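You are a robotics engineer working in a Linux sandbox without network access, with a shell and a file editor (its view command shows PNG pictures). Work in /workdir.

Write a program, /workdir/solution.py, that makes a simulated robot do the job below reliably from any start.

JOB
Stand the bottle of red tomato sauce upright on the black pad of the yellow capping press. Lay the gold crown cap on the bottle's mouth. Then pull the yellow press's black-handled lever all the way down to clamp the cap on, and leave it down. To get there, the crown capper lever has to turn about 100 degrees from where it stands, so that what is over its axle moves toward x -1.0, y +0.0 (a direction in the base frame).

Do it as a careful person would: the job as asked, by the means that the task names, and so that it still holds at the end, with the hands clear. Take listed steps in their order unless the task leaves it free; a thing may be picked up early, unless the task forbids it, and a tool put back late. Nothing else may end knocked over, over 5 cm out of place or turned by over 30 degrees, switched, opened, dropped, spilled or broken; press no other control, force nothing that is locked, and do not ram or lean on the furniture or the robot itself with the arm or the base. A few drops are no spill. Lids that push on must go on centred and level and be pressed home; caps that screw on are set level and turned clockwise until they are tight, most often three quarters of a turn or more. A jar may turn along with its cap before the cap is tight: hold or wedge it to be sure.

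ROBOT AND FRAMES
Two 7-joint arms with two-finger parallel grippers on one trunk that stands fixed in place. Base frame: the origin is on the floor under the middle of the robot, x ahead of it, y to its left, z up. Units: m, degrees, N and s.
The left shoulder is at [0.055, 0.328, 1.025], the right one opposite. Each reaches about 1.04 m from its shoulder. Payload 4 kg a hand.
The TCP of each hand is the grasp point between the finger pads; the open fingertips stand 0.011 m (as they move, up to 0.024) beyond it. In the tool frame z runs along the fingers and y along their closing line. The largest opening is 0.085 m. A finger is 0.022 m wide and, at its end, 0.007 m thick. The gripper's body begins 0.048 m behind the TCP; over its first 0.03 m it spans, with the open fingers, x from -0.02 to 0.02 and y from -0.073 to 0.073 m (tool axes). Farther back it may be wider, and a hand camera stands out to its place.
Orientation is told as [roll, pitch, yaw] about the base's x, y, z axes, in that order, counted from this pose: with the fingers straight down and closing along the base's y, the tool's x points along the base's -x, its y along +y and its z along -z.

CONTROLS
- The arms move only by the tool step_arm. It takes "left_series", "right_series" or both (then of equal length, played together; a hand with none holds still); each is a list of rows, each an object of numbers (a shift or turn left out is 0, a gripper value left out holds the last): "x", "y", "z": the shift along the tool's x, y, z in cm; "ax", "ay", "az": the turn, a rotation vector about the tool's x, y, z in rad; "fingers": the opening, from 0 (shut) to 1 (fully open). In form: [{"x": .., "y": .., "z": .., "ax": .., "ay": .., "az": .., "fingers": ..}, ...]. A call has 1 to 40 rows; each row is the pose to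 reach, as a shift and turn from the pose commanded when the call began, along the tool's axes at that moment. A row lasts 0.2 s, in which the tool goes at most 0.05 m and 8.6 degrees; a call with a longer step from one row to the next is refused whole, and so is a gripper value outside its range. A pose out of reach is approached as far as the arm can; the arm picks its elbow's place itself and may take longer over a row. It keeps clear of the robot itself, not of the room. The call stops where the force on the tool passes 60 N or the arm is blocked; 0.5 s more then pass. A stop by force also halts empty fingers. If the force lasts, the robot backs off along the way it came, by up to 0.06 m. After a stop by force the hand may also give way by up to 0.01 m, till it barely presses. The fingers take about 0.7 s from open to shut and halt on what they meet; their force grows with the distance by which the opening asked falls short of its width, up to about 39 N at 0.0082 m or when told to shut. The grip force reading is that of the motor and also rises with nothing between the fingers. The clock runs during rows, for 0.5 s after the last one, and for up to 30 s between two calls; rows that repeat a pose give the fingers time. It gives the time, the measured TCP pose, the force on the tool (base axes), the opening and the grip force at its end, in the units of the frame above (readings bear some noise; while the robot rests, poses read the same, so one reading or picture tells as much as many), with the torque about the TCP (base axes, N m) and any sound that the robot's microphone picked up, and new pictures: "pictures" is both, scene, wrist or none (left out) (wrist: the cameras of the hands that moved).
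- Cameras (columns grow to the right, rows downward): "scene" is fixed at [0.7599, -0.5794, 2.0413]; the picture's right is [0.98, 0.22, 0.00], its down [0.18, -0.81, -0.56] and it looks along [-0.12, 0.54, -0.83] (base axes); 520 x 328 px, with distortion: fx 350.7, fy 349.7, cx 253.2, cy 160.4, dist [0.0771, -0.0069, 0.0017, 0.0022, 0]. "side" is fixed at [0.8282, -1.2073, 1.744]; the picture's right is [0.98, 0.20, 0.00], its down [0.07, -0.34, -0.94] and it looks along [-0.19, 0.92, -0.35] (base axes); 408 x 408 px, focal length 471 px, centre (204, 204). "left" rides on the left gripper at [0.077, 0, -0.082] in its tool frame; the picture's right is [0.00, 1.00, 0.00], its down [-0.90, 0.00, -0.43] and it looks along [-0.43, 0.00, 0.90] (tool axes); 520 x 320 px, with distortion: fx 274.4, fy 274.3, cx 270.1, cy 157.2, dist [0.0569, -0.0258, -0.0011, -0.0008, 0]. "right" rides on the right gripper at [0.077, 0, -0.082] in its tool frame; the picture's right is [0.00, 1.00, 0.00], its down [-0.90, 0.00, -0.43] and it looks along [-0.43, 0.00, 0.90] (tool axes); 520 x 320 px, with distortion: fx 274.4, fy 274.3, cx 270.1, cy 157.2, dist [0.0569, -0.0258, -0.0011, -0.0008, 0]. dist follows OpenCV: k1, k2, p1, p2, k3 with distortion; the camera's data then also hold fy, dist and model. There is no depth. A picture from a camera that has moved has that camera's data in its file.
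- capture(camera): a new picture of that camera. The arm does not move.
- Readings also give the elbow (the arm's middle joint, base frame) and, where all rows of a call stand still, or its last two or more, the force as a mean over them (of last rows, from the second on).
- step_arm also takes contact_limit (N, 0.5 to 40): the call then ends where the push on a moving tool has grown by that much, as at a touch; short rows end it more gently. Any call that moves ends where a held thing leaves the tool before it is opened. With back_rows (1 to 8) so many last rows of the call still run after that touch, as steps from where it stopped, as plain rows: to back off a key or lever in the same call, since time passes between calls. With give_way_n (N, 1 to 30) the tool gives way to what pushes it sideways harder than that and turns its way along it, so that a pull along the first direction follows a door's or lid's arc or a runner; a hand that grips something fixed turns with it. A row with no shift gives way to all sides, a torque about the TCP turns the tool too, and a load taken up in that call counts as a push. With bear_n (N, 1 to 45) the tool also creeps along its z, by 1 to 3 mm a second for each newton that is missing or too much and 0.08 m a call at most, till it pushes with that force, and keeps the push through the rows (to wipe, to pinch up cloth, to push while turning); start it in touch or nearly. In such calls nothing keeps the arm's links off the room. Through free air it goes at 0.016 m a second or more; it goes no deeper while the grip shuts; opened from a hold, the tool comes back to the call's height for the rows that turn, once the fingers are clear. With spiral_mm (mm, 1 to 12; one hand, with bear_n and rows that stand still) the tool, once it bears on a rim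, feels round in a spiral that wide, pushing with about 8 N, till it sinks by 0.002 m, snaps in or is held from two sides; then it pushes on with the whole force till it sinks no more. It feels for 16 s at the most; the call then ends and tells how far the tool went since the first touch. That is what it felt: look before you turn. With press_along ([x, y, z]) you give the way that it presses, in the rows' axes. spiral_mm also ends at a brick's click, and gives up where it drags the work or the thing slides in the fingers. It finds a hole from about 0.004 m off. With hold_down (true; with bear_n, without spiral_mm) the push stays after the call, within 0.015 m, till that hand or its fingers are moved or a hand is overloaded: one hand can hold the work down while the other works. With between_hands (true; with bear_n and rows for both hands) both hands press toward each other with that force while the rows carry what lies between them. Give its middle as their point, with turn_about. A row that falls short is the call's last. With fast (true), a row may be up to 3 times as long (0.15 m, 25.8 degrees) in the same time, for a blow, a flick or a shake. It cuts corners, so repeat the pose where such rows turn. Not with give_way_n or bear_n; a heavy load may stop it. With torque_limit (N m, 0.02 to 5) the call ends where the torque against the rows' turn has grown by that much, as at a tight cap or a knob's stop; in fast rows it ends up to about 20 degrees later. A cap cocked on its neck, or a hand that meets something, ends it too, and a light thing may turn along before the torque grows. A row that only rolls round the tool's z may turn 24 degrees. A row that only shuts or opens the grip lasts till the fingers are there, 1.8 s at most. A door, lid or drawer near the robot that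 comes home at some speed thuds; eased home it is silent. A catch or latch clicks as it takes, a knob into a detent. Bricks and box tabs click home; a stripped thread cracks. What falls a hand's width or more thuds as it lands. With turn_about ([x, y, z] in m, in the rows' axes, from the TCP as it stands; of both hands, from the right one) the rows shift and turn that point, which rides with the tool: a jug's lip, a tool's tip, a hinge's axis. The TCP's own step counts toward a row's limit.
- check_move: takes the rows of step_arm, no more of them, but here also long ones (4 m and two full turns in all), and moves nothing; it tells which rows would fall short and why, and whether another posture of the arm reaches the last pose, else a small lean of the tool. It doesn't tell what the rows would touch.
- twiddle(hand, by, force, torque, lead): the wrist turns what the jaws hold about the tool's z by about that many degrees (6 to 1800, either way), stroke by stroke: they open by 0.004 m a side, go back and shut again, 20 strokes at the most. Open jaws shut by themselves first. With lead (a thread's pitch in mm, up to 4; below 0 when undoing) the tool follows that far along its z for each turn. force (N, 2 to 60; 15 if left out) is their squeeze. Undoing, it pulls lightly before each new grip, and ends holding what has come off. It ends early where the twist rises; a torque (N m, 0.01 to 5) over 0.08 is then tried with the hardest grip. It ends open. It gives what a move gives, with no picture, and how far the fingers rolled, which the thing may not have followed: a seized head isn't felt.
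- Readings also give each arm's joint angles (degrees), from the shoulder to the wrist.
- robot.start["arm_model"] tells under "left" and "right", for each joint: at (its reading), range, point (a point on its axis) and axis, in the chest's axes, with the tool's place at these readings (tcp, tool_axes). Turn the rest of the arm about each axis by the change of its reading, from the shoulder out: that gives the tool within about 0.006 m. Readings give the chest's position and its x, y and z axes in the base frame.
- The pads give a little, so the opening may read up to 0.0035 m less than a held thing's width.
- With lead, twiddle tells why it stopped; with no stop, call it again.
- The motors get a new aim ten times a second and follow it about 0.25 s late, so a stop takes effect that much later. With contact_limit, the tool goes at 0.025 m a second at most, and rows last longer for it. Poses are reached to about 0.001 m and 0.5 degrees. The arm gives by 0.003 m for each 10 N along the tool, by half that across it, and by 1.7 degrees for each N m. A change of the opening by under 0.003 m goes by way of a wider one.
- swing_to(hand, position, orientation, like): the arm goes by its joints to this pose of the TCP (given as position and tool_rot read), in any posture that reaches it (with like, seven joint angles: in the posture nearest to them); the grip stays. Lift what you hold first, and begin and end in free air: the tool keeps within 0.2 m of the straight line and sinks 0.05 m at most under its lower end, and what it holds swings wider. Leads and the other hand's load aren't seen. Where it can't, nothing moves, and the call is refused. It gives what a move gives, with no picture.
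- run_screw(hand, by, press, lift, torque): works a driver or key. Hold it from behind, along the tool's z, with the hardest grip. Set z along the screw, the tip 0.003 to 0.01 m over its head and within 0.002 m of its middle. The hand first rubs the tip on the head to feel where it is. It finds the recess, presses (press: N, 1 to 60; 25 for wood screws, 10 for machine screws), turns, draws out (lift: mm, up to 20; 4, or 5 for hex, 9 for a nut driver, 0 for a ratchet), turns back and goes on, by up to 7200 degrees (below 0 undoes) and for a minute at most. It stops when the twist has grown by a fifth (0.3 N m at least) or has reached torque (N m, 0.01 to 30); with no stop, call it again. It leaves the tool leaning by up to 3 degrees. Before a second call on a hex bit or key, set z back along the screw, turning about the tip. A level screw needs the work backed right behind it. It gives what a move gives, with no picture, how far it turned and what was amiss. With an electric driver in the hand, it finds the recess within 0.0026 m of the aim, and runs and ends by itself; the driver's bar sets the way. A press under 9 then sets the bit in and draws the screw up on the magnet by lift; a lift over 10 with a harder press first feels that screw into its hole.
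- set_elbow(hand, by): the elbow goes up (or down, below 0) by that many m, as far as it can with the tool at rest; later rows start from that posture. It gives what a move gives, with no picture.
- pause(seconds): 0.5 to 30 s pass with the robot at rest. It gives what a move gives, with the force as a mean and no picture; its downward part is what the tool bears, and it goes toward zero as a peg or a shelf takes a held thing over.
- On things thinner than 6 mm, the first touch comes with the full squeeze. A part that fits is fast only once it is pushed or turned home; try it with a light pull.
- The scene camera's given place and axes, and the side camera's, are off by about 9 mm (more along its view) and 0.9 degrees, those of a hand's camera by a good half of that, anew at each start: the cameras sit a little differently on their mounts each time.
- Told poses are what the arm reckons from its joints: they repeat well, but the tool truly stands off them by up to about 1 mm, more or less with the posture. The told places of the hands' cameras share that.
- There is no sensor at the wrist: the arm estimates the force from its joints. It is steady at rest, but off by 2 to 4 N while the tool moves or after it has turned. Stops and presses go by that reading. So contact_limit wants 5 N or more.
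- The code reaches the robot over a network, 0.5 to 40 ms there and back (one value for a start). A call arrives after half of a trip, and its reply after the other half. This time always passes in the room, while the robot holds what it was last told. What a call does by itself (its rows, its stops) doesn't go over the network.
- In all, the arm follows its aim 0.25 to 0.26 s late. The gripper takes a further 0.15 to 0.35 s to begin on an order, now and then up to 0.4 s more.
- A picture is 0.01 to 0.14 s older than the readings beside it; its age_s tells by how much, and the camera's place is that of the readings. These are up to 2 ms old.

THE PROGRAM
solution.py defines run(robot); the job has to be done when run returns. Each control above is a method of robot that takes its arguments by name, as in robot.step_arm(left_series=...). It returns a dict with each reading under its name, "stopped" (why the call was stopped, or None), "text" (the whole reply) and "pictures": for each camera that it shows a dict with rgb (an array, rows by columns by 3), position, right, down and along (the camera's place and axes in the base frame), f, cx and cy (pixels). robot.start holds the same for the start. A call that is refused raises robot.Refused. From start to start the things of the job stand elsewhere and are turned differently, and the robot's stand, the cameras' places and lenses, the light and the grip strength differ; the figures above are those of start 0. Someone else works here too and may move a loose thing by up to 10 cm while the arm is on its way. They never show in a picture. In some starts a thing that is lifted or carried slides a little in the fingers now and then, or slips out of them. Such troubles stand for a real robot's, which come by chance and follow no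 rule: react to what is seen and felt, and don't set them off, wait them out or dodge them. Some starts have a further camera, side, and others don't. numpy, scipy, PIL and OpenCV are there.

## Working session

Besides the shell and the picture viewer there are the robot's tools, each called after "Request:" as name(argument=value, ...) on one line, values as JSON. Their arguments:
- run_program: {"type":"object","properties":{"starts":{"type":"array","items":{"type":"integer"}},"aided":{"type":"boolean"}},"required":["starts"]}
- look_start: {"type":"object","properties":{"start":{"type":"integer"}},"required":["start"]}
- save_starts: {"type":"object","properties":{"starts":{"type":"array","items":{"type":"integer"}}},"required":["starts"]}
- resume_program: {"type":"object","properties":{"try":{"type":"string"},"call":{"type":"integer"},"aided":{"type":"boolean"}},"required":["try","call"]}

Start 0 reads:
time_s: 0.0
left_position: [0.3731, 0.3353, 1.1292]
left_tool_rot: [0.0, 0.0, 0.0]
left_contact_force: [0.0, 0.0, 0.0]
left_moment: [0.0, 0.0, 0.0]
left_grip_width: 0.0851
left_finger_force: 0.1
left_joint angles: [-106.6, -14.7, -83.4, 89.8, -14.6, 91.9, -157.1]
left_elbow: [0.0821, 0.2189, 1.4301]
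right_position: [0.3739, -0.3354, 1.1295]
right_tool_rot: [0.0, -0.1, 0.0]
right_contact_force: [0.0, 0.0, 0.0]
right_moment: [0.0, 0.0, 0.0]
right_grip_width: 0.0851
right_finger_force: 0.1
right_joint angles: [-109.7, -22.0, -76.3, 89.9, -21.5, 95.2, -147.6]
right_elbow: [0.106, -0.1731, 1.4131]
chest position: [0.0001, -0.0, 1.0247]
chest axes: [[1.0, 0.0, 0.0], [0.0, 1.0, 0.0], [0.0, 0.0, 1.0]]
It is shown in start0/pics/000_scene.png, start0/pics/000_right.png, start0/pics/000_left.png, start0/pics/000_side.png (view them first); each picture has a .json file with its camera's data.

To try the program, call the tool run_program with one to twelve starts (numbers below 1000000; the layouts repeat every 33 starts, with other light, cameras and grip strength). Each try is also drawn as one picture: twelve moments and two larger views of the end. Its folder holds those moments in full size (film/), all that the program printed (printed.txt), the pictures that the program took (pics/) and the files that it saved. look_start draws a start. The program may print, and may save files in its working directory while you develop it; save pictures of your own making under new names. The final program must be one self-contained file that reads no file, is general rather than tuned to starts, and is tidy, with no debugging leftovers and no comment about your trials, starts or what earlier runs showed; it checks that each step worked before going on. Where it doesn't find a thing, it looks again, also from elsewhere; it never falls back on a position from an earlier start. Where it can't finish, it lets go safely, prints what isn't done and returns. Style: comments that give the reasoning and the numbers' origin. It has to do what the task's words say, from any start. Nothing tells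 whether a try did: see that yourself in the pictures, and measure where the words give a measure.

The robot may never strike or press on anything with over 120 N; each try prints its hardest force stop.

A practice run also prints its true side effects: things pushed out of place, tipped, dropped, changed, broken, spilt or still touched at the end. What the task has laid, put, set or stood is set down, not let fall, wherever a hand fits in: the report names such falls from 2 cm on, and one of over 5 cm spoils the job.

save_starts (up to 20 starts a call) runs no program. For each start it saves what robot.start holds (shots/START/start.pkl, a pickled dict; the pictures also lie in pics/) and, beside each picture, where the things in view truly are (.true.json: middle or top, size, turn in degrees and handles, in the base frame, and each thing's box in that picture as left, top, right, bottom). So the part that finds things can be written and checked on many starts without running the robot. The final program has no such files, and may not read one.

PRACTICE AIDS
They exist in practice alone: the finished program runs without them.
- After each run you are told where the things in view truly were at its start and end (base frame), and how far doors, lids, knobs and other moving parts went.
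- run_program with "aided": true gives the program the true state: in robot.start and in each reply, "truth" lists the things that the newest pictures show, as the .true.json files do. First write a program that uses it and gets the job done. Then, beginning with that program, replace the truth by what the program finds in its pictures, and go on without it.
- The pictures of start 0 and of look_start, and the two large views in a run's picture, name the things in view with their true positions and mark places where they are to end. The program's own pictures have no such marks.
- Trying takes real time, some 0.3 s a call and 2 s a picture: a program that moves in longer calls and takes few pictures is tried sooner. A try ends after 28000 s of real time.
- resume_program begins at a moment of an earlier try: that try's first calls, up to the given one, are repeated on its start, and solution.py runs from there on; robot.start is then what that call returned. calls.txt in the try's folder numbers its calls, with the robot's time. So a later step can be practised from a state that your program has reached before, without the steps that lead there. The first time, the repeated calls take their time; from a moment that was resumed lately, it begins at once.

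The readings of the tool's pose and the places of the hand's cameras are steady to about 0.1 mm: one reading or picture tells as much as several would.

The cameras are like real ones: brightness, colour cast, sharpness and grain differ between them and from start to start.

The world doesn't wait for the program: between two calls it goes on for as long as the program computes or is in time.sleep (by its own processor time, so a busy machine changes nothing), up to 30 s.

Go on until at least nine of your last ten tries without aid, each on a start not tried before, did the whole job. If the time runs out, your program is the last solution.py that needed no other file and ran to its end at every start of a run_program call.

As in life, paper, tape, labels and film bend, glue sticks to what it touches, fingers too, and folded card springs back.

```bash
cd /workdir; ls -laR . | head -60; cat start0/pics/*.json; python3 -c "import numpy, scipy, cv2, PIL; print(numpy.__version__, scipy.__version__, cv2.__version__, PIL.__version__)"; nproc; free -g
```

```text
.:
total 16
drwxr-xr-x  4 agent agent 4096 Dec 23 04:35 .
drwxr-xr-x 22 root  root  4096 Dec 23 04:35 ..
drwxr-xr-x  2 agent agent 4096 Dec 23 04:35 pics
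drwxr-xr-x  3 agent agent 4096 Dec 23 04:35 start0

./pics:
total 8
drwxr-xr-x 2 agent agent 4096 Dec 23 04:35 .
drwxr-xr-x 4 agent agent 4096 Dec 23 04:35 ..

./start0:
total 12
drwxr-xr-x 3 agent agent 4096 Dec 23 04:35 .
drwxr-xr-x 4 agent agent 4096 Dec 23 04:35 ..
drwxr-xr-x 2 agent agent 4096 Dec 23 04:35 pics

./start0/pics:
total 1012
drwxr-xr-x 2 agent agent   4096 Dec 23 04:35 .
drwxr-xr-x 3 agent agent   4096 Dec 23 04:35 ..
-rw-r--r-- 1 agent agent    274 Jan  1  1970 000_left.json
-rw-r--r-- 1 agent agent 255407 Jan  1  1970 000_left.png
-rw-r--r-- 1 agent agent    276 Jan  1  1970 000_right.json
-rw-r--r-- 1 agent agent 225061 Jan  1  1970 000_right.png
-rw-r--r-- 1 agent agent    276 Jan  1  1970 000_scene.json
-rw-r--r-- 1 agent agent 260106 Jan  1  1970 000_scene.png
-rw-r--r-- 1 agent agent    195 Jan  1  1970 000_side.json
-rw-r--r-- 1 agent agent 262629 Jan  1  1970 000_side.png
{"position": [0.2977, 0.3356, 1.2099], "right": [-0.001, 1.0, 0.0008], "down": [0.9034, 0.0007, 0.4287], "along": [0.4287, 0.0012, -0.9034], "f": 274.4, "cx": 270.1, "cy": 157.2, "fy": 274.3, "dist": [0.0569, -0.0258, -0.0011, -0.0008, 0], "model": "radial", "age_s": 0.019}{"position": [0.2967, -0.3355, 1.2102], "right": [-0.0012, 1.0, 0.0006], "down": [0.9023, 0.0007, 0.4311], "along": [0.4311, 0.0011, -0.9023], "f": 274.4, "cx": 270.1, "cy": 157.2, "fy": 274.3, "dist": [0.0569, -0.0258, -0.0011, -0.0008, 0], "model": "radial", "age_s": 0.038}{"position": [0.7599, -0.5794, 2.0413], "right": [0.9758, 0.2187, 0.0], "down": [0.1817, -0.8105, -0.5568], "along": [-0.1218, 0.5433, -0.8306], "f": 350.7, "cx": 253.2, "cy": 160.4, "fy": 349.7, "dist": [0.0771, -0.0069, 0.0017, 0.0022, 0], "model": "radial", "age_s": 0.104}{"position": [0.8282, -1.2073, 1.744], "right": [0.9794, 0.2019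, 0.0], "down": [0.07, -0.3393, -0.9381], "along": [-0.1894, 0.9188, -0.3464], "f": 471.1, "cx": 204.0, "cy": 204.0, "age_s": 0.102}2.3.5 1.16.1 4.12.0 12.3.0
2
               total        used        free      shared  buff/cache   available
Mem:               3           0           3           0           0           3
Swap:              0           0           0
```

View /workdir/start0/pics/000_scene.png

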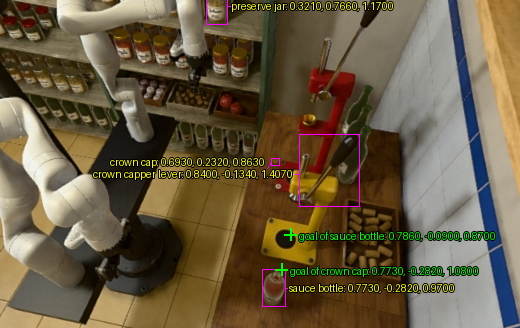

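View /workdir/start0/pics/000_right.png

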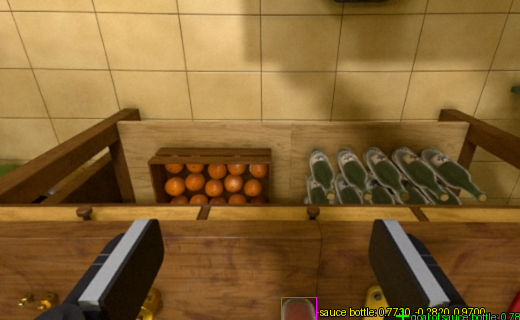

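View /workdir/start0/pics/000_left.png

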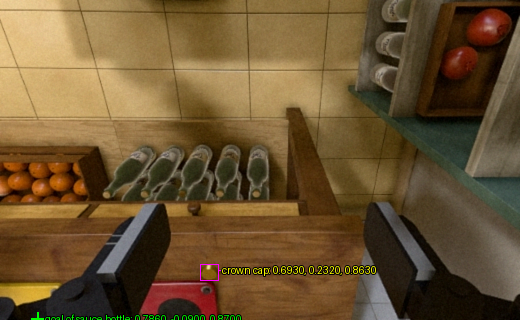

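View /workdir/start0/pics/000_side.png

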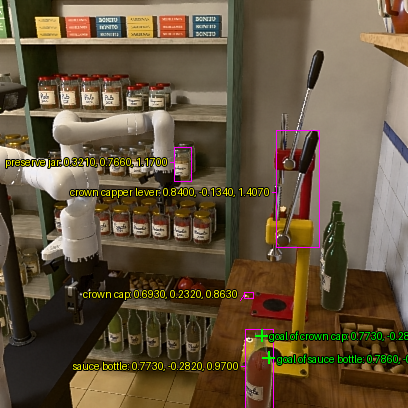

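Request:
save_starts(starts=[0,1,2,3,4,5,6,7,8,9,10,11,12,13,14,15,16,17,18,19])

```text
shots/0: start.pkl, pics/000_scene.true.json, pics/000_right.true.json, pics/000_left.true.json, pics/000_side.true.json
shots/1: start.pkl, pics/000_scene.true.json, pics/000_right.true.json, pics/000_left.true.json, pics/000_side.true.json
shots/2: start.pkl, pics/000_scene.true.json, pics/000_right.true.json, pics/000_left.true.json, pics/000_side.true.json
shots/3: start.pkl, pics/000_scene.true.json, pics/000_right.true.json, pics/000_left.true.json, pics/000_side.true.json
shots/4: start.pkl, pics/000_scene.true.json, pics/000_right.true.json, pics/000_left.true.json, pics/000_side.true.json
shots/5: start.pkl, pics/000_scene.true.json, pics/000_right.true.json, pics/000_left.true.json, pics/000_side.true.json
shots/6: start.pkl, pics/000_scene.true.json, pics/000_right.true.json, pics/000_left.true.json, pics/000_side.true.json
shots/7: start.pkl, pics/000_scene.true.json, pics/000_right.true.json, pics/000_left.true.json, pics/000_side.true.json
shots/8: start.pkl, pics/000_scene.true.json, pics/000_right.true.json, pics/000_left.true.json, pics/000_side.true.json
shots/9: start.pkl, pics/000_scene.true.json, pics/000_right.true.json, pics/000_left.true.json, pics/000_side.true.json
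shots/10: start.pkl, pics/000_scene.true.json, pics/000_right.true.json, pics/000_left.true.json, pics/000_side.true.json
shots/11: start.pkl, pics/000_scene.true.json, pics/000_right.true.json, pics/000_left.true.json, pics/000_side.true.json
shots/12: start.pkl, pics/000_scene.true.json, pics/000_right.true.json, pics/000_left.true.json, pics/000_side.true.json
shots/13: start.pkl, pics/000_scene.true.json, pics/000_right.true.json, pics/000_left.true.json, pics/000_side.true.json
shots/14: start.pkl, pics/000_scene.true.json, pics/000_right.true.json, pics/000_left.true.json, pics/000_side.true.json
shots/15: start.pkl, pics/000_scene.true.json, pics/000_right.true.json, pics/000_left.true.json, pics/000_side.true.json
shots/16: start.pkl, pics/000_scene.true.json, pics/000_right.true.json, pics/000_left.true.json, pics/000_side.true.json
shots/17: start.pkl, pics/000_scene.true.json, pics/000_right.true.json, pics/000_left.true.json, pics/000_side.true.json
shots/18: start.pkl, pics/000_scene.true.json, pics/000_right.true.json, pics/000_left.true.json, pics/000_side.true.json
shots/19: start.pkl, pics/000_scene.true.json, pics/000_right.true.json, pics/000_left.true.json, pics/000_side.true.json
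```

```bash
cd /workdir; ls shots/0 shots/0/pics; for f in shots/0/pics/*.true.json; do echo $f; cat $f; echo; done; python3 -c "
import pickle
d=pickle.load(open('shots/0/start.pkl','rb'))
for k,v in d.items():
    if k=='pictures':
        for c,p in v.items(): print(c,{a:(b if a!='rgb' else b.shape) for a,b in p.items()})
    else: print(k,':',v)
"
```

```text
shots/0:
pics
start.pkl

shots/0/pics:
000_left.json
000_left.png
000_left.true.json
000_right.json
000_right.png
000_right.true.json
000_scene.json
000_scene.png
000_scene.true.json
000_side.json
000_side.png
000_side.true.json
shots/0/pics/000_left.true.json
{"time_s": 0.0, "things": [{"name": "sauce bottle", "centre": [0.773, -0.282, 0.97], "size": [0.062, 0.062, 0.22], "yaw": -47.0, "tilt": 0, "foot_top_z": [0.86, 1.08]}, {"name": "capper bottle stand", "top": [0.786, -0.09, 0.87], "size": [0.07, 0.07], "yaw": -90.0}, {"name": "crown cap", "centre": [0.693, 0.232, 0.863], "size": [0.032, 0.03, 0.006], "yaw": 123.0, "tilt": 0, "foot_top_z": [0.86, 0.866], "box": [200, 264, 218, 280]}, {"name": "first sauce bottle mouth", "top": [0.773, -0.282, 1.08], "size": [0.028, 0.028], "yaw": -47.0}, {"name": "crown capper lever", "centre": [0.84, -0.134, 1.407], "handles": [[0.854, -0.134, 1.477]], "moves": "turns", "axis": [0.0, -1.0, 0.0], "pivot": [0.808, -0.134, 1.252], "now": 0.0, "shut_open": [0.0, 105.0]}, {"name": "preserve jar", "centre": [0.321, 0.766, 1.17], "size": [0.084, 0.084, 0.14], "yaw": 2.0, "tilt": 0, "foot_top_z": [1.1, 1.24]}]}
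shots/0/pics/000_right.true.json
{"time_s": 0.0, "things": [{"name": "sauce bottle", "centre": [0.773, -0.282, 0.97], "size": [0.062, 0.062, 0.22], "yaw": -47.0, "tilt": 0, "foot_top_z": [0.86, 1.08], "box": [281, 297, 316, 322]}, {"name": "capper bottle stand", "top": [0.786, -0.09, 0.87], "size": [0.07, 0.07], "yaw": -90.0}, {"name": "crown cap", "centre": [0.693, 0.232, 0.863], "size": [0.032, 0.03, 0.006], "yaw": 123.0, "tilt": 0, "foot_top_z": [0.86, 0.866]}, {"name": "first sauce bottle mouth", "top": [0.773, -0.282, 1.08], "size": [0.028, 0.028], "yaw": -47.0}, {"name": "crown capper lever", "centre": [0.84, -0.134, 1.407], "handles": [[0.854, -0.134, 1.477]], "moves": "turns", "axis": [0.0, -1.0, 0.0], "pivot": [0.808, -0.134, 1.252], "now": 0.0, "shut_open": [0.0, 105.0]}, {"name": "preserve jar", "centre": [0.321, 0.766, 1.17], "size": [0.084, 0.084, 0.14], "yaw": 2.0, "tilt": 0, "foot_top_z": [1.1, 1.24]}]}
shots/0/pics/000_scene.true.json
{"time_s": 0.0, "things": [{"name": "sauce bottle", "centre": [0.773, -0.282, 0.97], "size": [0.062, 0.062, 0.22], "yaw": -47.0, "tilt": 0, "foot_top_z": [0.86, 1.08], "box": [262, 269, 285, 306]}, {"name": "capper bottle stand", "top": [0.786, -0.09, 0.87], "size": [0.07, 0.07], "yaw": -90.0}, {"name": "crown cap", "centre": [0.693, 0.232, 0.863], "size": [0.032, 0.03, 0.006], "yaw": 123.0, "tilt": 0, "foot_top_z": [0.86, 0.866], "box": [271, 158, 279, 165]}, {"name": "first sauce bottle mouth", "top": [0.773, -0.282, 1.08], "size": [0.028, 0.028], "yaw": -47.0}, {"name": "crown capper lever", "centre": [0.84, -0.134, 1.407], "handles": [[0.854, -0.134, 1.477]], "moves": "turns", "axis": [0.0, -1.0, 0.0], "pivot": [0.808, -0.134, 1.252], "now": 0.0, "shut_open": [0.0, 105.0], "box": [299, 134, 359, 206]}, {"name": "preserve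 jar", "centre": [0.321, 0.766, 1.17], "size": [0.084, 0.084, 0.14], "yaw": 2.0, "tilt": 0, "foot_top_z": [1.1, 1.24], "box": [206, -7, 227, 24]}]}
shots/0/pics/000_side.true.json
{"time_s": 0.0, "things": [{"name": "sauce bottle", "centre": [0.773, -0.282, 0.97], "size": [0.062, 0.062, 0.22], "yaw": -47.0, "tilt": 0, "foot_top_z": [0.86, 1.08], "box": [245, 329, 273, 408]}, {"name": "capper bottle stand", "top": [0.786, -0.09, 0.87], "size": [0.07, 0.07], "yaw": -90.0}, {"name": "crown cap", "centre": [0.693, 0.232, 0.863], "size": [0.032, 0.03, 0.006], "yaw": 123.0, "tilt": 0, "foot_top_z": [0.86, 0.866], "box": [244, 292, 253, 298]}, {"name": "first sauce bottle mouth", "top": [0.773, -0.282, 1.08], "size": [0.028, 0.028], "yaw": -47.0}, {"name": "crown capper lever", "centre": [0.84, -0.134, 1.407], "handles": [[0.854, -0.134, 1.477]], "moves": "turns", "axis": [0.0, -1.0, 0.0], "pivot": [0.808, -0.134, 1.252], "now": 0.0, "shut_open": [0.0, 105.0], "box": [276, 130, 319, 247]}, {"name": "preserve jar", "centre": [0.321, 0.766, 1.17], "size": [0.084, 0.084, 0.14], "yaw": 2.0, "tilt": 0, "foot_top_z": [1.1, 1.24], "box": [174, 147, 191, 181]}]}
stopped : None
text : time_s: 0.0
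left_position: [0.3731, 0.3353, 1.1292]
left_tool_rot: [0.0, 0.0, 0.0]
left_contact_force: [0.0, 0.0, 0.0]
left_moment: [0.0, 0.0, 0.0]
left_grip_width: 0.0851
left_finger_force: 0.1
left_joint angles: [-106.6, -14.7, -83.4, 89.8, -14.6, 91.9, -157.1]
left_elbow: [0.0821, 0.2189, 1.4301]
right_position: [0.3739, -0.3354, 1.1295]
right_tool_rot: [0.0, -0.1, 0.0]
right_contact_force: [0.0, 0.0, 0.0]
right_moment: [0.0, 0.0, 0.0]
right_grip_width: 0.0851
right_finger_force: 0.1
right_joint angles: [-109.7, -22.0, -76.3, 89.9, -21.5, 95.2, -147.6]
right_elbow: [0.106, -0.1731, 1.4131]
chest position: [0.0001, -0.0, 1.0247]
chest axes: [[1.0, 0.0, 0.0], [0.0, 1.0, 0.0], [0.0, 0.0, 1.0]]
time_s : 0.0
left_position : [0.3731, 0.3353, 1.1292]
left_tool_rot : [0.0, 0.0, 0.0]
left_contact_force : [0.0, 0.0, 0.0]
left_moment : [0.0, 0.0, 0.0]
left_grip_width : 0.0851
left_finger_force : 0.1
left_joint angles : [-106.6, -14.7, -83.4, 89.8, -14.6, 91.9, -157.1]
left_elbow : [0.0821, 0.2189, 1.4301]
right_position : [0.3739, -0.3354, 1.1295]
right_tool_rot : [0.0, -0.1, 0.0]
right_contact_force : [0.0, 0.0, 0.0]
right_moment : [0.0, 0.0, 0.0]
right_grip_width : 0.0851
right_finger_force : 0.1
right_joint angles : [-109.7, -22.0, -76.3, 89.9, -21.5, 95.2, -147.6]
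right_elbow : [0.106, -0.1731, 1.4131]
chest position : [0.0001, -0.0, 1.0247]
chest axes : [[1.0, 0.0, 0.0], [0.0, 1.0, 0.0], [0.0, 0.0, 1.0]]
scene {'position': array([ 0.7599, -0.5794,  2.0413]), 'right': array([0.9758, 0.2187, 0.    ]), 'down': array([ 0.1817, -0.8105, -0.5568]), 'along': array([-0.1218,  0.5433, -0.8306]), 'f': 350.7, 'cx': 253.2, 'cy': 160.4, 'fy': 349.7, 'dist': array([ 0.0771, -0.0069,  0.0017,  0.0022,  0.    ]), 'model': 'radial', 'age_s': 0.104, 'rgb': (328, 520, 3)}
right {'position': array([ 0.2967, -0.3355,  1.2102]), 'right': array([-1.2e-03,  1.0e+00,  6.0e-04]), 'down': array([9.023e-01, 7.000e-04, 4.311e-01]), 'along': array([ 0.4311,  0.0011, -0.9023]), 'f': 274.4, 'cx': 270.1, 'cy': 157.2, 'fy': 274.3, 'dist': array([ 0.0569, -0.0258, -0.0011, -0.0008,  0.    ]), 'model': 'radial', 'age_s': 0.038, 'rgb': (320, 520, 3)}
left {'position': array([0.2977, 0.3356, 1.2099]), 'right': array([-1.e-03,  1.e+00,  8.e-04]), 'down': array([9.034e-01, 7.000e-04, 4.287e-01]), 'along': array([ 0.4287,  0.0012, -0.9034]), 'f': 274.4, 'cx': 270.1, 'cy': 157.2, 'fy': 274.3, 'dist': array([ 0.0569, -0.0258, -0.0011, -0.0008,  0.    ]), 'model': 'radial', 'age_s': 0.019, 'rgb': (320, 520, 3)}
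side {'position': array([ 0.8282, -1.2073,  1.744 ]), 'right': array([0.9794, 0.2019, 0.    ]), 'down': array([ 0.07  , -0.3393, -0.9381]), 'along': array([-0.1894,  0.9188, -0.3464]), 'f': 471.1, 'cx': 204.0, 'cy': 204.0, 'age_s': 0.102, 'rgb': (408, 408, 3)}
arm_model : {'left': {'at': [-106.58, -14.68, -83.39, 89.85, -14.57, 91.86, -157.06], 'range': [[-175.0, 175.0], [-126.0, 126.0], [-175.0, 175.0], [2.0, 145.0], [-175.0, 175.0], [-117.0, 117.0], [-175.0, 175.0]], 'point': [[0.06, 0.33, -0.1284], [0.0548, 0.3285, 0.0], [0.064, 0.2755, 0.2035], [0.0816, 0.2188, 0.4054], [0.2759, 0.2943, 0.4104], [0.3735, 0.3354, 0.4138], [0.3734, 0.3353, 0.2463]], 'axis': [[0.0, 0.0, -1.0], [-0.9584, -0.2854, 0.0], [0.0724, -0.2429, 0.9673], [-0.3846, 0.8881, 0.2518], [0.9204, 0.3896, 0.0317], [-0.3898, 0.9209, 0.0004], [-0.0008, 0.0001, -1.0]], 'slides': [False, False, False, False, False, False, False], 'tcp': [0.3733, 0.3353, 0.1043], 'tool_axes': [[-1.0, -0.0001, 0.0008], [-0.0001, 1.0, 0.0001], [-0.0008, 0.0001, -1.0]]}, 'right': {'at': [-109.72, -22.03, -76.27, 89.85, -21.5, 95.16, -147.56], 'range': [[-175.0, 175.0], [-126.0, 126.0], [-175.0, 175.0], [2.0, 145.0], [-175.0, 175.0], [-117.0, 117.0], [-175.0, 175.0]], 'point': [[0.06, -0.33, -0.1284], [0.0549, -0.3282, 0.0], [0.0756, -0.2518, 0.195], [0.1056, -0.1726, 0.3877], [0.2841, -0.279, 0.4045], [0.3732, -0.3355, 0.4141], [0.3736, -0.3353, 0.2467]], 'axis': [[0.0, 0.0, 1.0], [0.9413, -0.3375, 0.0], [-0.1266, -0.3531, -0.927], [0.5274, 0.7675, -0.3643], [-0.8404, 0.5341, -0.0914], [0.5363, 0.844, 0.0007], [-0.0016, 0.0002, 1.0]], 'slides': [False, False, False, False, False, False, False], 'tcp': [0.3738, -0.3354, 0.1046], 'tool_axes': [[-1.0, -0.0001, -0.0016], [-0.0001, 1.0, -0.0002], [0.0016, -0.0002, -1.0]]}}
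```

```bash
cd /workdir; cat > summ.py <<'E'
import json,glob,os,pickle,numpy as np
for s in sorted(int(x) for x in os.listdir('shots')):
    t=json.load(open(f'shots/{s}/pics/000_scene.true.json'))['things']
    d=pickle.load(open(f'shots/{s}/start.pkl','rb'))
    T={x['name']:x for x in t}
    b=T['sauce bottle'];p=T['capper bottle stand'];c=T['crown cap'];l=T['crown capper lever']
    print(s,'bot',b['centre'],b['size'],'pad',p['top'],p['yaw'],'cap',c['centre'],'piv',l['pivot'],l['axis'],'h',np.round(np.array(l['handles'][0])-l['pivot'],3),l['now'],l['shut_open'], list(d['pictures']), [n for n in T if n not in ('sauce bottle','capper bottle stand','crown cap','crown capper lever','first sauce bottle mouth')])
    print('    scene',d['pictures']['scene']['position'],d['pictures']['scene']['along'],d['pictures']['scene']['rgb'].shape,d['pictures']['scene']['f'],d['left_position'],d['right_position'],d['chest position'])
E
python3 summ.py
```

```text
0 bot [0.773, -0.282, 0.97] [0.062, 0.062, 0.22] pad [0.786, -0.09, 0.87] -90.0 cap [0.693, 0.232, 0.863] piv [0.808, -0.134, 1.252] [0.0, -1.0, 0.0] h [0.046 0.    0.225] 0.0 [0.0, 105.0] ['scene', 'right', 'left', 'side'] ['preserve jar']
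    scene [ 0.7599 -0.5794  2.0413] [-0.1218  0.5433 -0.8306] (328, 520, 3) 350.7 [0.3731, 0.3353, 1.1292] [0.3739, -0.3354, 1.1295] [0.0001, -0.0, 1.0247]
1 bot [0.616, -0.115, 0.97] [0.062, 0.062, 0.22] pad [0.81, -0.089, 0.87] -135.0 cap [0.889, 0.22, 0.863] piv [0.795, -0.136, 1.252] [-0.71, -0.71, 0.0] h [ 0.032 -0.032  0.225] 0.0 [0.0, 105.0] ['scene', 'right', 'left', 'side'] ['brass weight', 'left balance pan', 'bottling bench label drawer', 'balance beam', 'soap block']
    scene [0.9386 0.5034 2.1163] [-0.2536 -0.5199 -0.8158] (328, 520, 3) 287.5 [0.3739, 0.3345, 1.1291] [0.3732, -0.3355, 1.1293] [-0.0001, -0.0, 1.025]
2 bot [0.686, 0.206, 0.97] [0.062, 0.062, 0.22] pad [0.586, 0.56, 0.87] -90.0 cap [0.445, 0.683, 0.863] piv [0.608, 0.516, 1.252] [0.0, -1.0, 0.0] h [0.046 0.    0.225] 0.0 [0.0, 105.0] ['scene', 'right', 'left', 'side'] ['soap block', 'crown capper ram', 'brass weight', 'bottling bench cap drawer']
    scene [-0.1597  0.3927  2.2008] [ 0.5923 -0.1779 -0.7858] (328, 520, 3) 373.3 [0.3737, 0.3353, 1.1296] [0.3738, -0.3352, 1.1292] [0.0002, 0.0001, 1.0248]
3 bot [0.898, -0.204, 0.97] [0.062, 0.062, 0.22] pad [0.736, -0.04, 0.87] -90.0 cap [0.887, 0.147, 0.863] piv [0.758, -0.084, 1.252] [0.0, -1.0, 0.0] h [0.046 0.    0.225] 0.0 [0.0, 105.0] ['scene', 'right', 'left', 'side'] ['brass weight']
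    scene [ 0.7332 -0.703   1.9618] [-0.1549  0.7101 -0.6868] (328, 520, 3) 327.1 [0.3734, 0.3354, 1.1295] [0.3735, -0.3355, 1.1294] [0.0002, 0.0002, 1.0249]
4 bot [0.534, 0.455, 0.97] [0.062, 0.062, 0.22] pad [0.586, 0.56, 0.87] -90.0 cap [0.464, 0.62, 0.863] piv [0.608, 0.516, 1.252] [0.0, -1.0, 0.0] h [0.046 0.    0.225] 0.0 [0.0, 105.0] ['scene', 'right', 'left', 'side'] ['soap block', 'brass weight', 'crown capper ram']
    scene [0.3277 1.0179 1.9472] [ 0.1679 -0.6773 -0.7163] (328, 520, 3) 282.9 [0.1635, 0.6559, 1.1293] [0.3738, -0.3353, 1.1293] [0.0, -0.0001, 1.025]
5 bot [0.761, -0.257, 0.97] [0.062, 0.062, 0.22] pad [0.786, 0.11, 0.87] -90.0 cap [0.893, 0.221, 0.863] piv [0.808, 0.066, 1.252] [0.0, -1.0, 0.0] h [0.046 0.    0.225] 0.0 [0.0, 105.0] ['scene', 'right', 'left', 'side'] ['brass weight']
    scene [ 0.2798 -0.7083  1.9023] [ 0.3256  0.727  -0.6045] (328, 520, 3) 255.0 [0.3739, 0.3359, 1.13] [0.374, -0.3351, 1.1297] [-0.0, -0.0, 1.0248]
6 bot [0.296, -0.565, 0.97] [0.062, 0.062, 0.22] pad [0.56, -0.686, 0.87] 180.0 cap [0.498, -0.556, 0.863] piv [0.516, -0.708, 1.252] [-1.0, 0.0, 0.0] h [ 0.    -0.046  0.225] 0.0 [0.0, 105.0] ['scene', 'right', 'left', 'side'] ['brass weight', 'left balance pan', 'balance beam', 'crown capper ram', 'bottling bench label drawer', 'bottling bench cap drawer']
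    scene [0.5328 0.6707 2.0137] [-0.1429 -0.8737 -0.4649] (328, 520, 3) 441.8 [0.3734, 0.3364, 1.1295] [0.1639, -0.6555, 1.1295] [-0.0, -0.0002, 1.0248]
7 bot [0.591, -0.317, 0.97] [0.062, 0.062, 0.22] pad [0.846, -0.054, 0.87] -135.0 cap [0.86, 0.076, 0.863] piv [0.83, -0.1, 1.252] [-0.71, -0.71, 0.0] h [ 0.032 -0.033  0.225] 0.0 [0.0, 105.0] ['scene', 'right', 'left', 'side'] ['brass weight', 'left balance pan', 'soap block', 'bottling bench label drawer', 'balance beam', 'right balance pan']
    scene [0.4823 0.8542 1.8197] [ 0.1276 -0.8756 -0.4659] (328, 520, 3) 309.7 [0.3741, 0.3359, 1.1291] [0.3731, -0.3351, 1.1296] [-0.0002, -0.0001, 1.0249]
8 bot [0.655, 0.267, 0.97] [0.062, 0.062, 0.22] pad [0.586, 0.61, 0.87] -90.0 cap [0.437, 0.594, 0.863] piv [0.608, 0.566, 1.252] [0.0, -1.0, 0.0] h [0.046 0.    0.225] 0.0 [0.0, 105.0] ['scene', 'right', 'left', 'side'] ['soap block', 'brass weight', 'crown capper ram', 'bottling bench cap drawer']
    scene [0.4325 0.9063 2.0918] [ 0.0524 -0.5176 -0.854 ] (328, 520, 3) 379.8 [0.3731, 0.3357, 1.129] [0.374, -0.3351, 1.1295] [-0.0001, 0.0001, 1.025]
9 bot [0.788, -0.321, 0.97] [0.062, 0.062, 0.22] pad [0.846, -0.054, 0.87] -135.0 cap [0.911, 0.124, 0.863] piv [0.83, -0.1, 1.252] [-0.71, -0.71, 0.0] h [ 0.032 -0.033  0.225] 0.0 [0.0, 105.0] ['scene', 'right', 'left', 'side'] ['brass weight', 'left balance pan', 'soap block', 'bottling bench label drawer', 'balance beam', 'right balance pan']
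    scene [0.8431 1.0254 2.1149] [-0.1782 -0.7712 -0.6112] (328, 520, 3) 386.0 [0.3738, 0.3351, 1.1293] [0.3734, -0.3353, 1.1293] [-0.0, 0.0002, 1.0248]
10 bot [0.898, -0.237, 0.97] [0.062, 0.062, 0.22] pad [0.736, 0.16, 0.87] -90.0 cap [0.642, 0.232, 0.863] piv [0.758, 0.116, 1.252] [0.0, -1.0, 0.0] h [0.046 0.    0.225] 0.0 [0.0, 105.0] ['scene', 'right', 'left', 'side'] ['brass weight', 'crown capper ram']
    scene [0.3095 0.456  2.0519] [ 0.3508 -0.5065 -0.7876] (328, 520, 3) 324.0 [0.3733, 0.3359, 1.1294] [0.3739, -0.3354, 1.1295] [0.0001, 0.0001, 1.0248]
11 bot [0.782, 0.176, 0.97] [0.062, 0.062, 0.22] pad [0.686, 0.56, 0.87] -90.0 cap [0.546, 0.621, 0.863] piv [0.708, 0.516, 1.252] [0.0, -1.0, 0.0] h [0.046 0.    0.225] 0.0 [0.0, 105.0] ['scene', 'right', 'left', 'side'] ['soap block', 'crown capper ram', 'brass weight']
    scene [ 0.6929 -0.4753  2.1703] [-0.1247  0.7073 -0.6958] (328, 520, 3) 365.7 [0.373, 0.3357, 1.129] [0.374, -0.3354, 1.1295] [0.0002, -0.0, 1.025]
12 bot [0.859, -0.227, 0.97] [0.062, 0.062, 0.22] pad [0.846, -0.054, 0.87] -135.0 cap [0.876, 0.059, 0.863] piv [0.83, -0.1, 1.252] [-0.71, -0.71, 0.0] h [ 0.032 -0.033  0.225] 0.0 [0.0, 105.0] ['scene', 'right', 'left', 'side'] ['brass weight', 'left balance pan', 'soap block', 'bottling bench label drawer', 'balance beam', 'right balance pan']
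    scene [0.3091 0.7592 1.8295] [ 0.35   -0.8178 -0.4569] (328, 520, 3) 326.7 [0.3739, 0.3353, 1.1291] [0.3736, -0.3352, 1.1297] [-0.0, 0.0001, 1.0249]
13 bot [0.67, -0.047, 0.97] [0.062, 0.062, 0.22] pad [0.846, -0.054, 0.87] -135.0 cap [0.964, 0.222, 0.863] piv [0.83, -0.1, 1.252] [-0.71, -0.71, 0.0] h [ 0.032 -0.033  0.225] 0.0 [0.0, 105.0] ['scene', 'right', 'left', 'side'] ['brass weight', 'left balance pan', 'soap block', 'bottling bench label drawer', 'balance beam', 'right balance pan']
    scene [0.7594 0.9087 1.8777] [-0.1413 -0.8202 -0.5544] (328, 520, 3) 272.1 [0.3741, 0.3359, 1.1293] [0.3739, -0.3356, 1.1295] [0.0003, 0.0001, 1.0249]
14 bot [0.742, -0.242, 0.97] [0.062, 0.062, 0.22] pad [0.846, -0.054, 0.87] -135.0 cap [0.965, 0.274, 0.863] piv [0.83, -0.1, 1.252] [-0.71, -0.71, 0.0] h [ 0.032 -0.033  0.225] 0.0 [0.0, 105.0] ['scene', 'right', 'left', 'side'] ['brass weight', 'left balance pan', 'soap block', 'bottling bench label drawer', 'balance beam', 'right balance pan']
    scene [1.077  0.5763 2.0778] [-0.378  -0.4959 -0.7818] (328, 520, 3) 266.6 [0.3735, 0.3351, 1.1296] [0.374, -0.3355, 1.1292] [-0.0001, -0.0001, 1.0247]
15 bot [0.766, -0.149, 0.97] [0.062, 0.062, 0.22] pad [0.846, -0.054, 0.87] -135.0 cap [0.791, 0.025, 0.863] piv [0.83, -0.1, 1.252] [-0.71, -0.71, 0.0] h [ 0.032 -0.033  0.225] 0.0 [0.0, 105.0] ['scene', 'right', 'left', 'side'] ['brass weight', 'left balance pan', 'soap block', 'balance beam', 'right balance pan']
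    scene [0.8791 0.4029 2.1268] [-0.2265 -0.5073 -0.8314] (328, 520, 3) 396.1 [0.3742, 0.3357, 1.1294] [0.3734, -0.3352, 1.1292] [0.0001, -0.0, 1.0249]
16 bot [0.429, -0.718, 0.97] [0.062, 0.062, 0.22] pad [0.61, -0.636, 0.87] 180.0 cap [0.553, -0.511, 0.863] piv [0.566, -0.658, 1.252] [-1.0, 0.0, 0.0] h [ 0.    -0.046  0.225] 0.0 [0.0, 105.0] ['scene', 'right', 'left', 'side'] ['brass weight', 'left balance pan', 'balance beam', 'right balance pan', 'bottling bench label drawer']
    scene [1.2117 0.7002 2.1131] [-0.5633 -0.6312 -0.5332] (328, 520, 3) 409.5 [0.3735, 0.3352, 1.1294] [0.1632, -0.6553, 1.129] [-0.0, -0.0001, 1.0249]
17 bot [0.709, 0.151, 0.97] [0.062, 0.062, 0.22] pad [0.686, 0.56, 0.87] -90.0 cap [0.553, 0.632, 0.863] piv [0.708, 0.516, 1.252] [0.0, -1.0, 0.0] h [0.046 0.    0.225] 0.0 [0.0, 105.0] ['scene', 'right', 'left', 'side'] ['soap block', 'crown capper ram', 'brass weight']
    scene [0.4168 1.0652 1.8926] [ 0.1587 -0.7316 -0.663 ] (328, 520, 3) 261.1 [0.3732, 0.3353, 1.1292] [0.3731, -0.3351, 1.1295] [0.0002, 0.0, 1.0248]
18 bot [0.65, -0.222, 0.97] [0.062, 0.062, 0.22] pad [0.736, -0.04, 0.87] -90.0 cap [0.701, 0.133, 0.863] piv [0.758, -0.084, 1.252] [0.0, -1.0, 0.0] h [0.046 0.    0.225] 0.0 [0.0, 105.0] ['scene', 'right', 'left', 'side'] ['brass weight']
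    scene [0.5451 0.6801 1.9573] [ 0.0209 -0.7609 -0.6486] (328, 520, 3) 293.9 [0.3737, 0.3358, 1.1298] [0.3737, -0.3354, 1.1298] [0.0001, -0.0001, 1.0249]
19 bot [0.604, -0.355, 0.97] [0.062, 0.062, 0.22] pad [0.81, -0.089, 0.87] -135.0 cap [0.711, -0.049, 0.863] piv [0.795, -0.136, 1.252] [-0.71, -0.71, 0.0] h [ 0.032 -0.032  0.225] 0.0 [0.0, 105.0] ['scene', 'right', 'left', 'side'] ['brass weight', 'left balance pan', 'bottling bench label drawer', 'balance beam', 'soap block']
    scene [0.9762 0.591  1.8771] [-0.4426 -0.6866 -0.5768] (328, 520, 3) 299.5 [0.3741, 0.3357, 1.1287] [0.3734, -0.3355, 1.1292] [0.0001, -0.0001, 1.0249]
```

```bash
cd /workdir; mkdir -p v; cat > mont.py <<'E'
import sys,cv2,numpy as np
def mont(files,out,cols,scale=1.0,labels=None):
    ims=[]
    for i,f in enumerate(files):
        im=cv2.imread(f) if isinstance(f,str) else f
        if im is None: continue
        im=cv2.resize(im,None,fx=scale,fy=scale,interpolation=cv2.INTER_CUBIC if scale>1 else cv2.INTER_AREA)
        lab=labels[i] if labels else (f[-34:] if isinstance(f,str) else '')
        cv2.putText(im,str(lab),(3,14),0,0.45,(0,255,255),1)
        ims.append(im)
    H=max(i.shape[0] for i in ims);W=max(i.shape[1] for i in ims)
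    rows=(len(ims)+cols-1)//cols
    o=np.zeros((rows*H,cols*W,3),np.uint8)
    for k,i in enumerate(ims):
        o[k//cols*H:k//cols*H+i.shape[0],k%cols*W:k%cols*W+i.shape[1]]=i
    cv2.imwrite(out,o)
if __name__=='__main__':
    mont(sys.argv[4:],sys.argv[1],int(sys.argv[2]),float(sys.argv[3]))
E
python3 mont.py v/m1.png 3 1 $(for i in 0 1 2 3 4 5 6 7 8 9 10 11; do echo shots/$i/pics/000_scene.png; done)
python3 mont.py v/m2.png 2 2 shots/0/pics/000_scene.png shots/0/pics/000_side.png
```

```text
(no output)
```

View /workdir/v/m1.png

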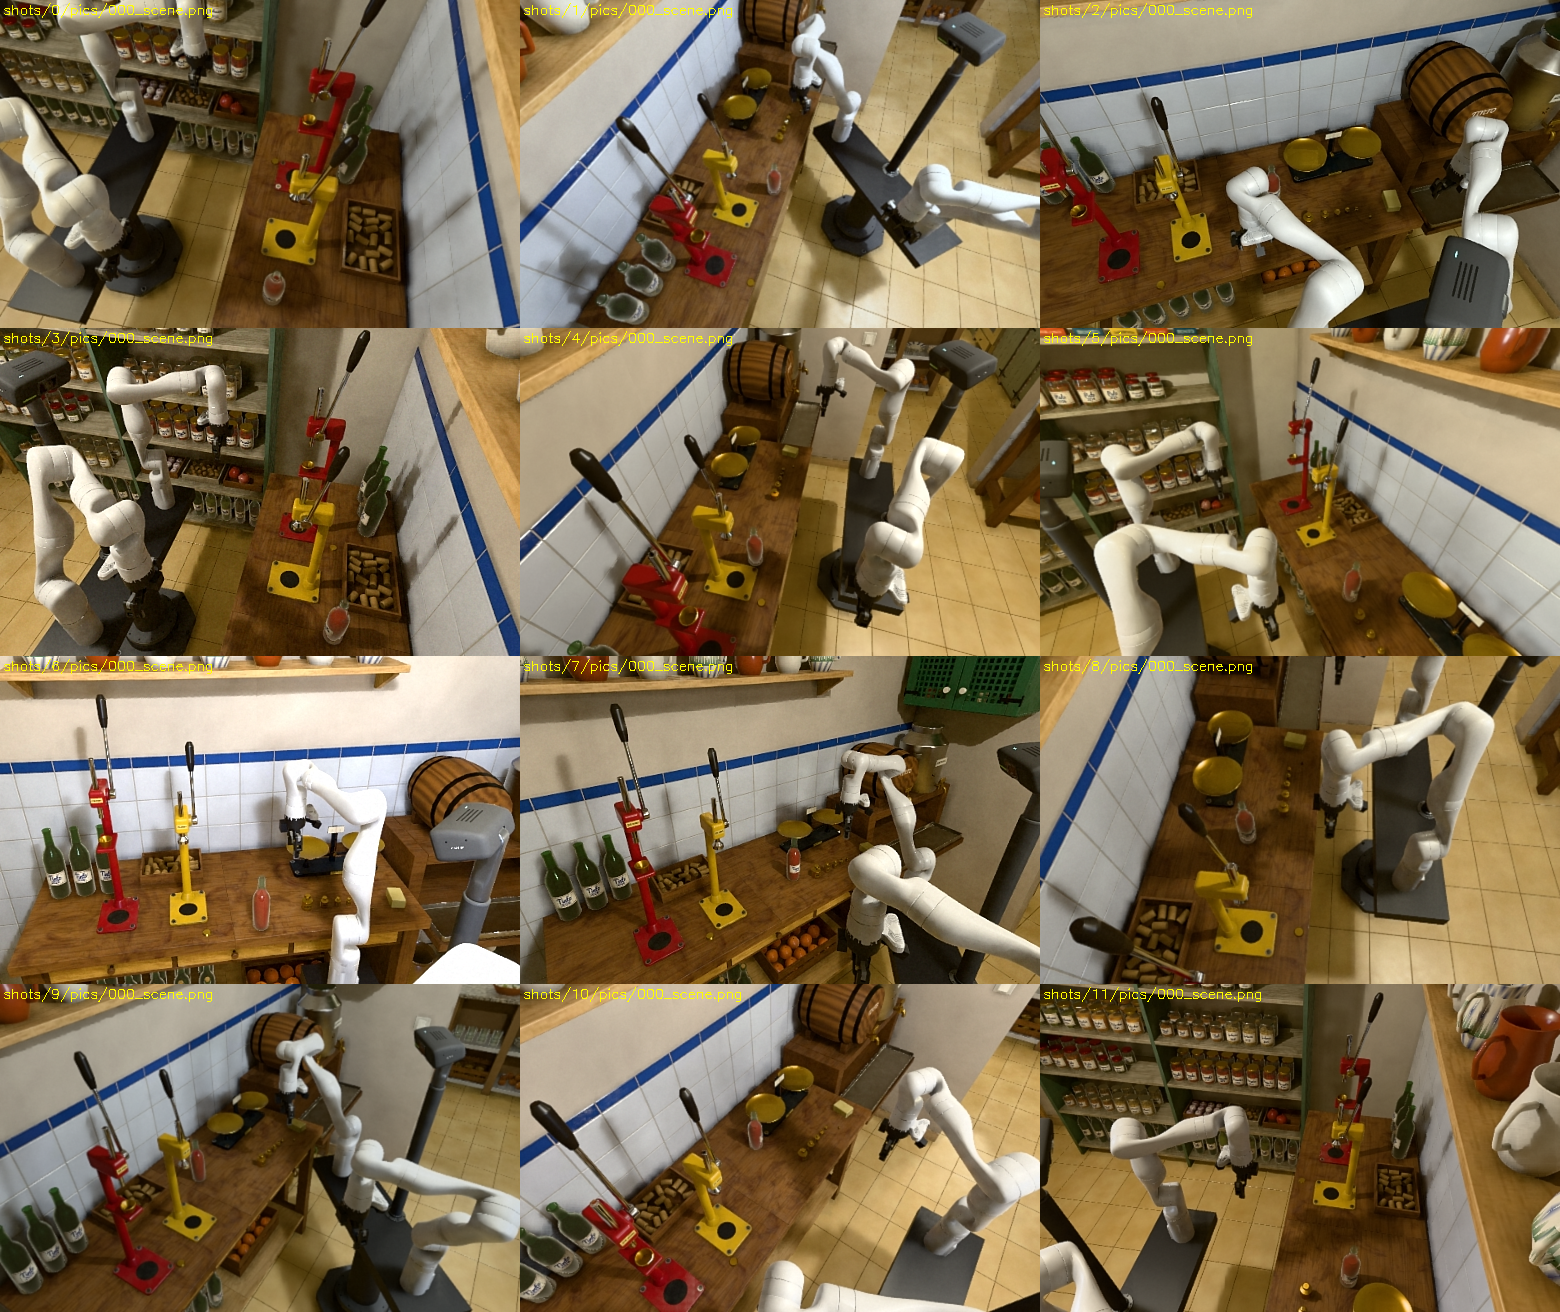

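View /workdir/v/m2.png

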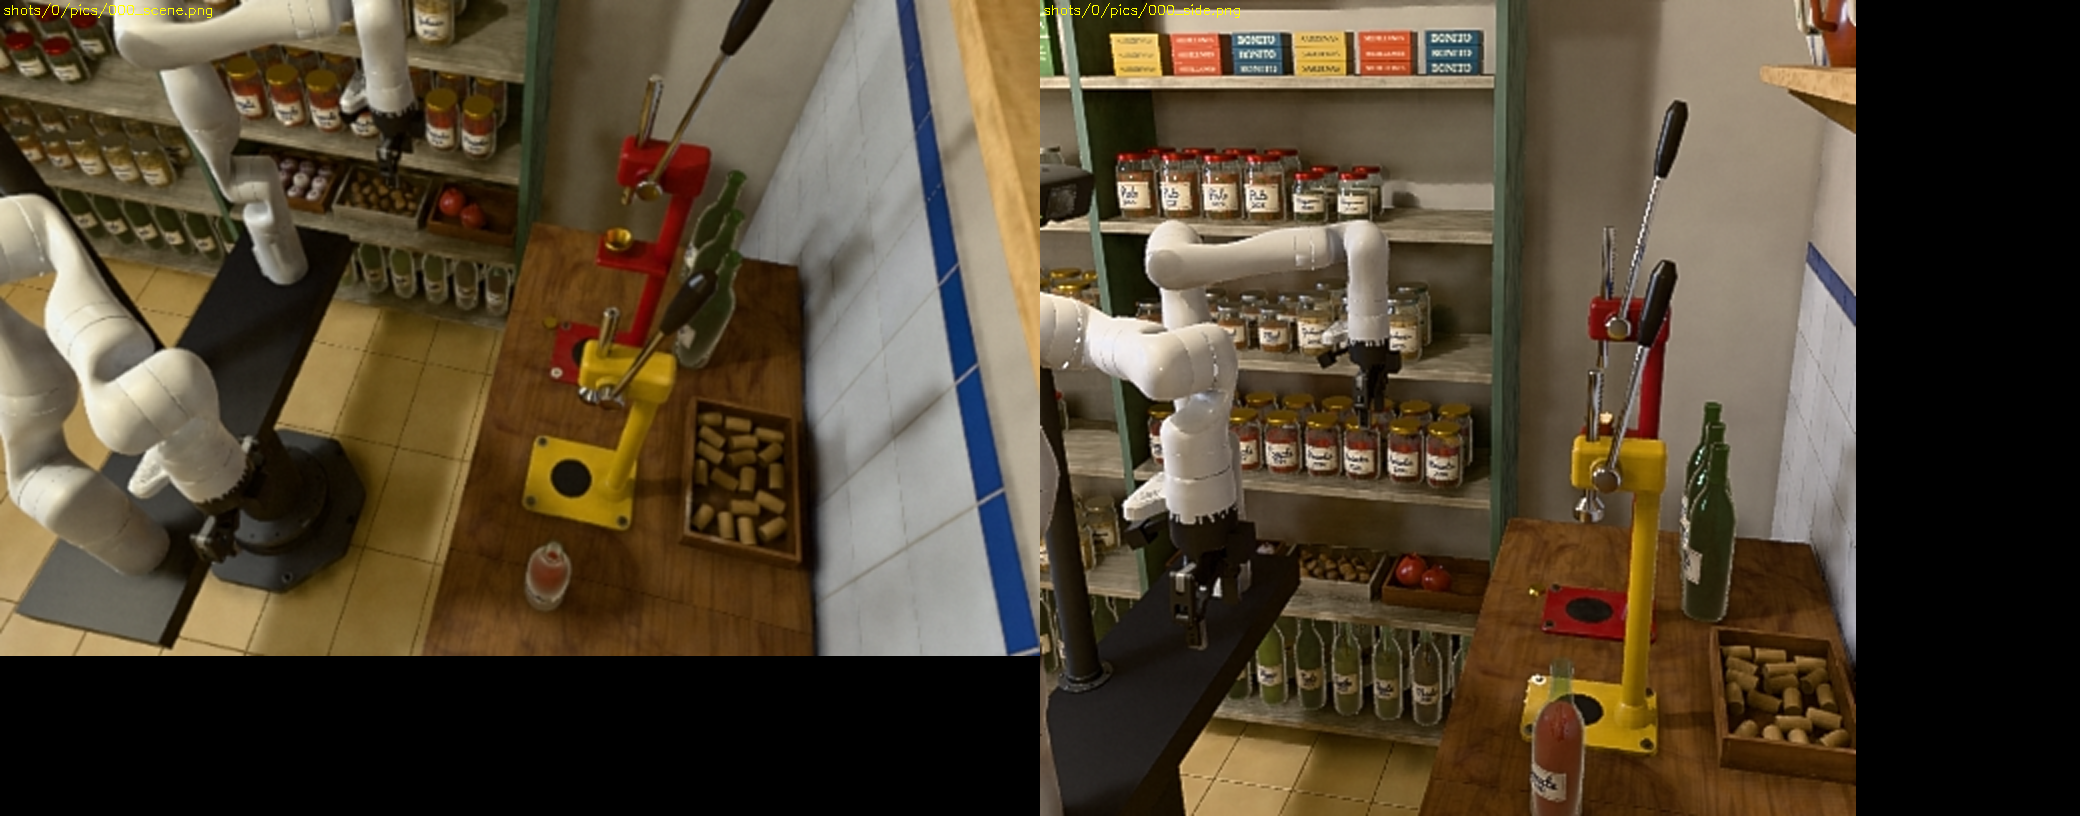

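Request:
save_starts(starts=[20,21,22,23,24,25,26,27,28,29,30,31,32,33,34,35,36,37,38,39])

```text
shots/20: start.pkl, pics/000_scene.true.json, pics/000_right.true.json, pics/000_left.true.json, pics/000_side.true.json
shots/21: start.pkl, pics/000_scene.true.json, pics/000_right.true.json, pics/000_left.true.json, pics/000_side.true.json
shots/22: start.pkl, pics/000_scene.true.json, pics/000_right.true.json, pics/000_left.true.json, pics/000_side.true.json
shots/23: start.pkl, pics/000_scene.true.json, pics/000_right.true.json, pics/000_left.true.json, pics/000_side.true.json
shots/24: start.pkl, pics/000_scene.true.json, pics/000_right.true.json, pics/000_left.true.json, pics/000_side.true.json
shots/25: start.pkl, pics/000_scene.true.json, pics/000_right.true.json, pics/000_left.true.json, pics/000_side.true.json
shots/26: start.pkl, pics/000_scene.true.json, pics/000_right.true.json, pics/000_left.true.json, pics/000_side.true.json
shots/27: start.pkl, pics/000_scene.true.json, pics/000_right.true.json, pics/000_left.true.json, pics/000_side.true.json
shots/28: start.pkl, pics/000_scene.true.json, pics/000_right.true.json, pics/000_left.true.json, pics/000_side.true.json
shots/29: start.pkl, pics/000_scene.true.json, pics/000_right.true.json, pics/000_left.true.json, pics/000_side.true.json
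shots/30: start.pkl, pics/000_scene.true.json, pics/000_right.true.json, pics/000_left.true.json, pics/000_side.true.json
shots/31: start.pkl, pics/000_scene.true.json, pics/000_right.true.json, pics/000_left.true.json, pics/000_side.true.json
shots/32: start.pkl, pics/000_scene.true.json, pics/000_right.true.json, pics/000_left.true.json, pics/000_side.true.json
shots/33: start.pkl, pics/000_scene.true.json, pics/000_right.true.json, pics/000_left.true.json, pics/000_side.true.json
shots/34: start.pkl, pics/000_scene.true.json, pics/000_right.true.json, pics/000_left.true.json, pics/000_side.true.json
shots/35: start.pkl, pics/000_scene.true.json, pics/000_right.true.json, pics/000_left.true.json, pics/000_side.true.json
shots/36: start.pkl, pics/000_scene.true.json, pics/000_right.true.json, pics/000_left.true.json, pics/000_side.true.json
shots/37: start.pkl, pics/000_scene.true.json, pics/000_right.true.json, pics/000_left.true.json, pics/000_side.true.json
shots/38: start.pkl, pics/000_scene.true.json, pics/000_right.true.json, pics/000_left.true.json, pics/000_side.true.json
shots/39: start.pkl, pics/000_scene.true.json, pics/000_right.true.json, pics/000_left.true.json, pics/000_side.true.json
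```

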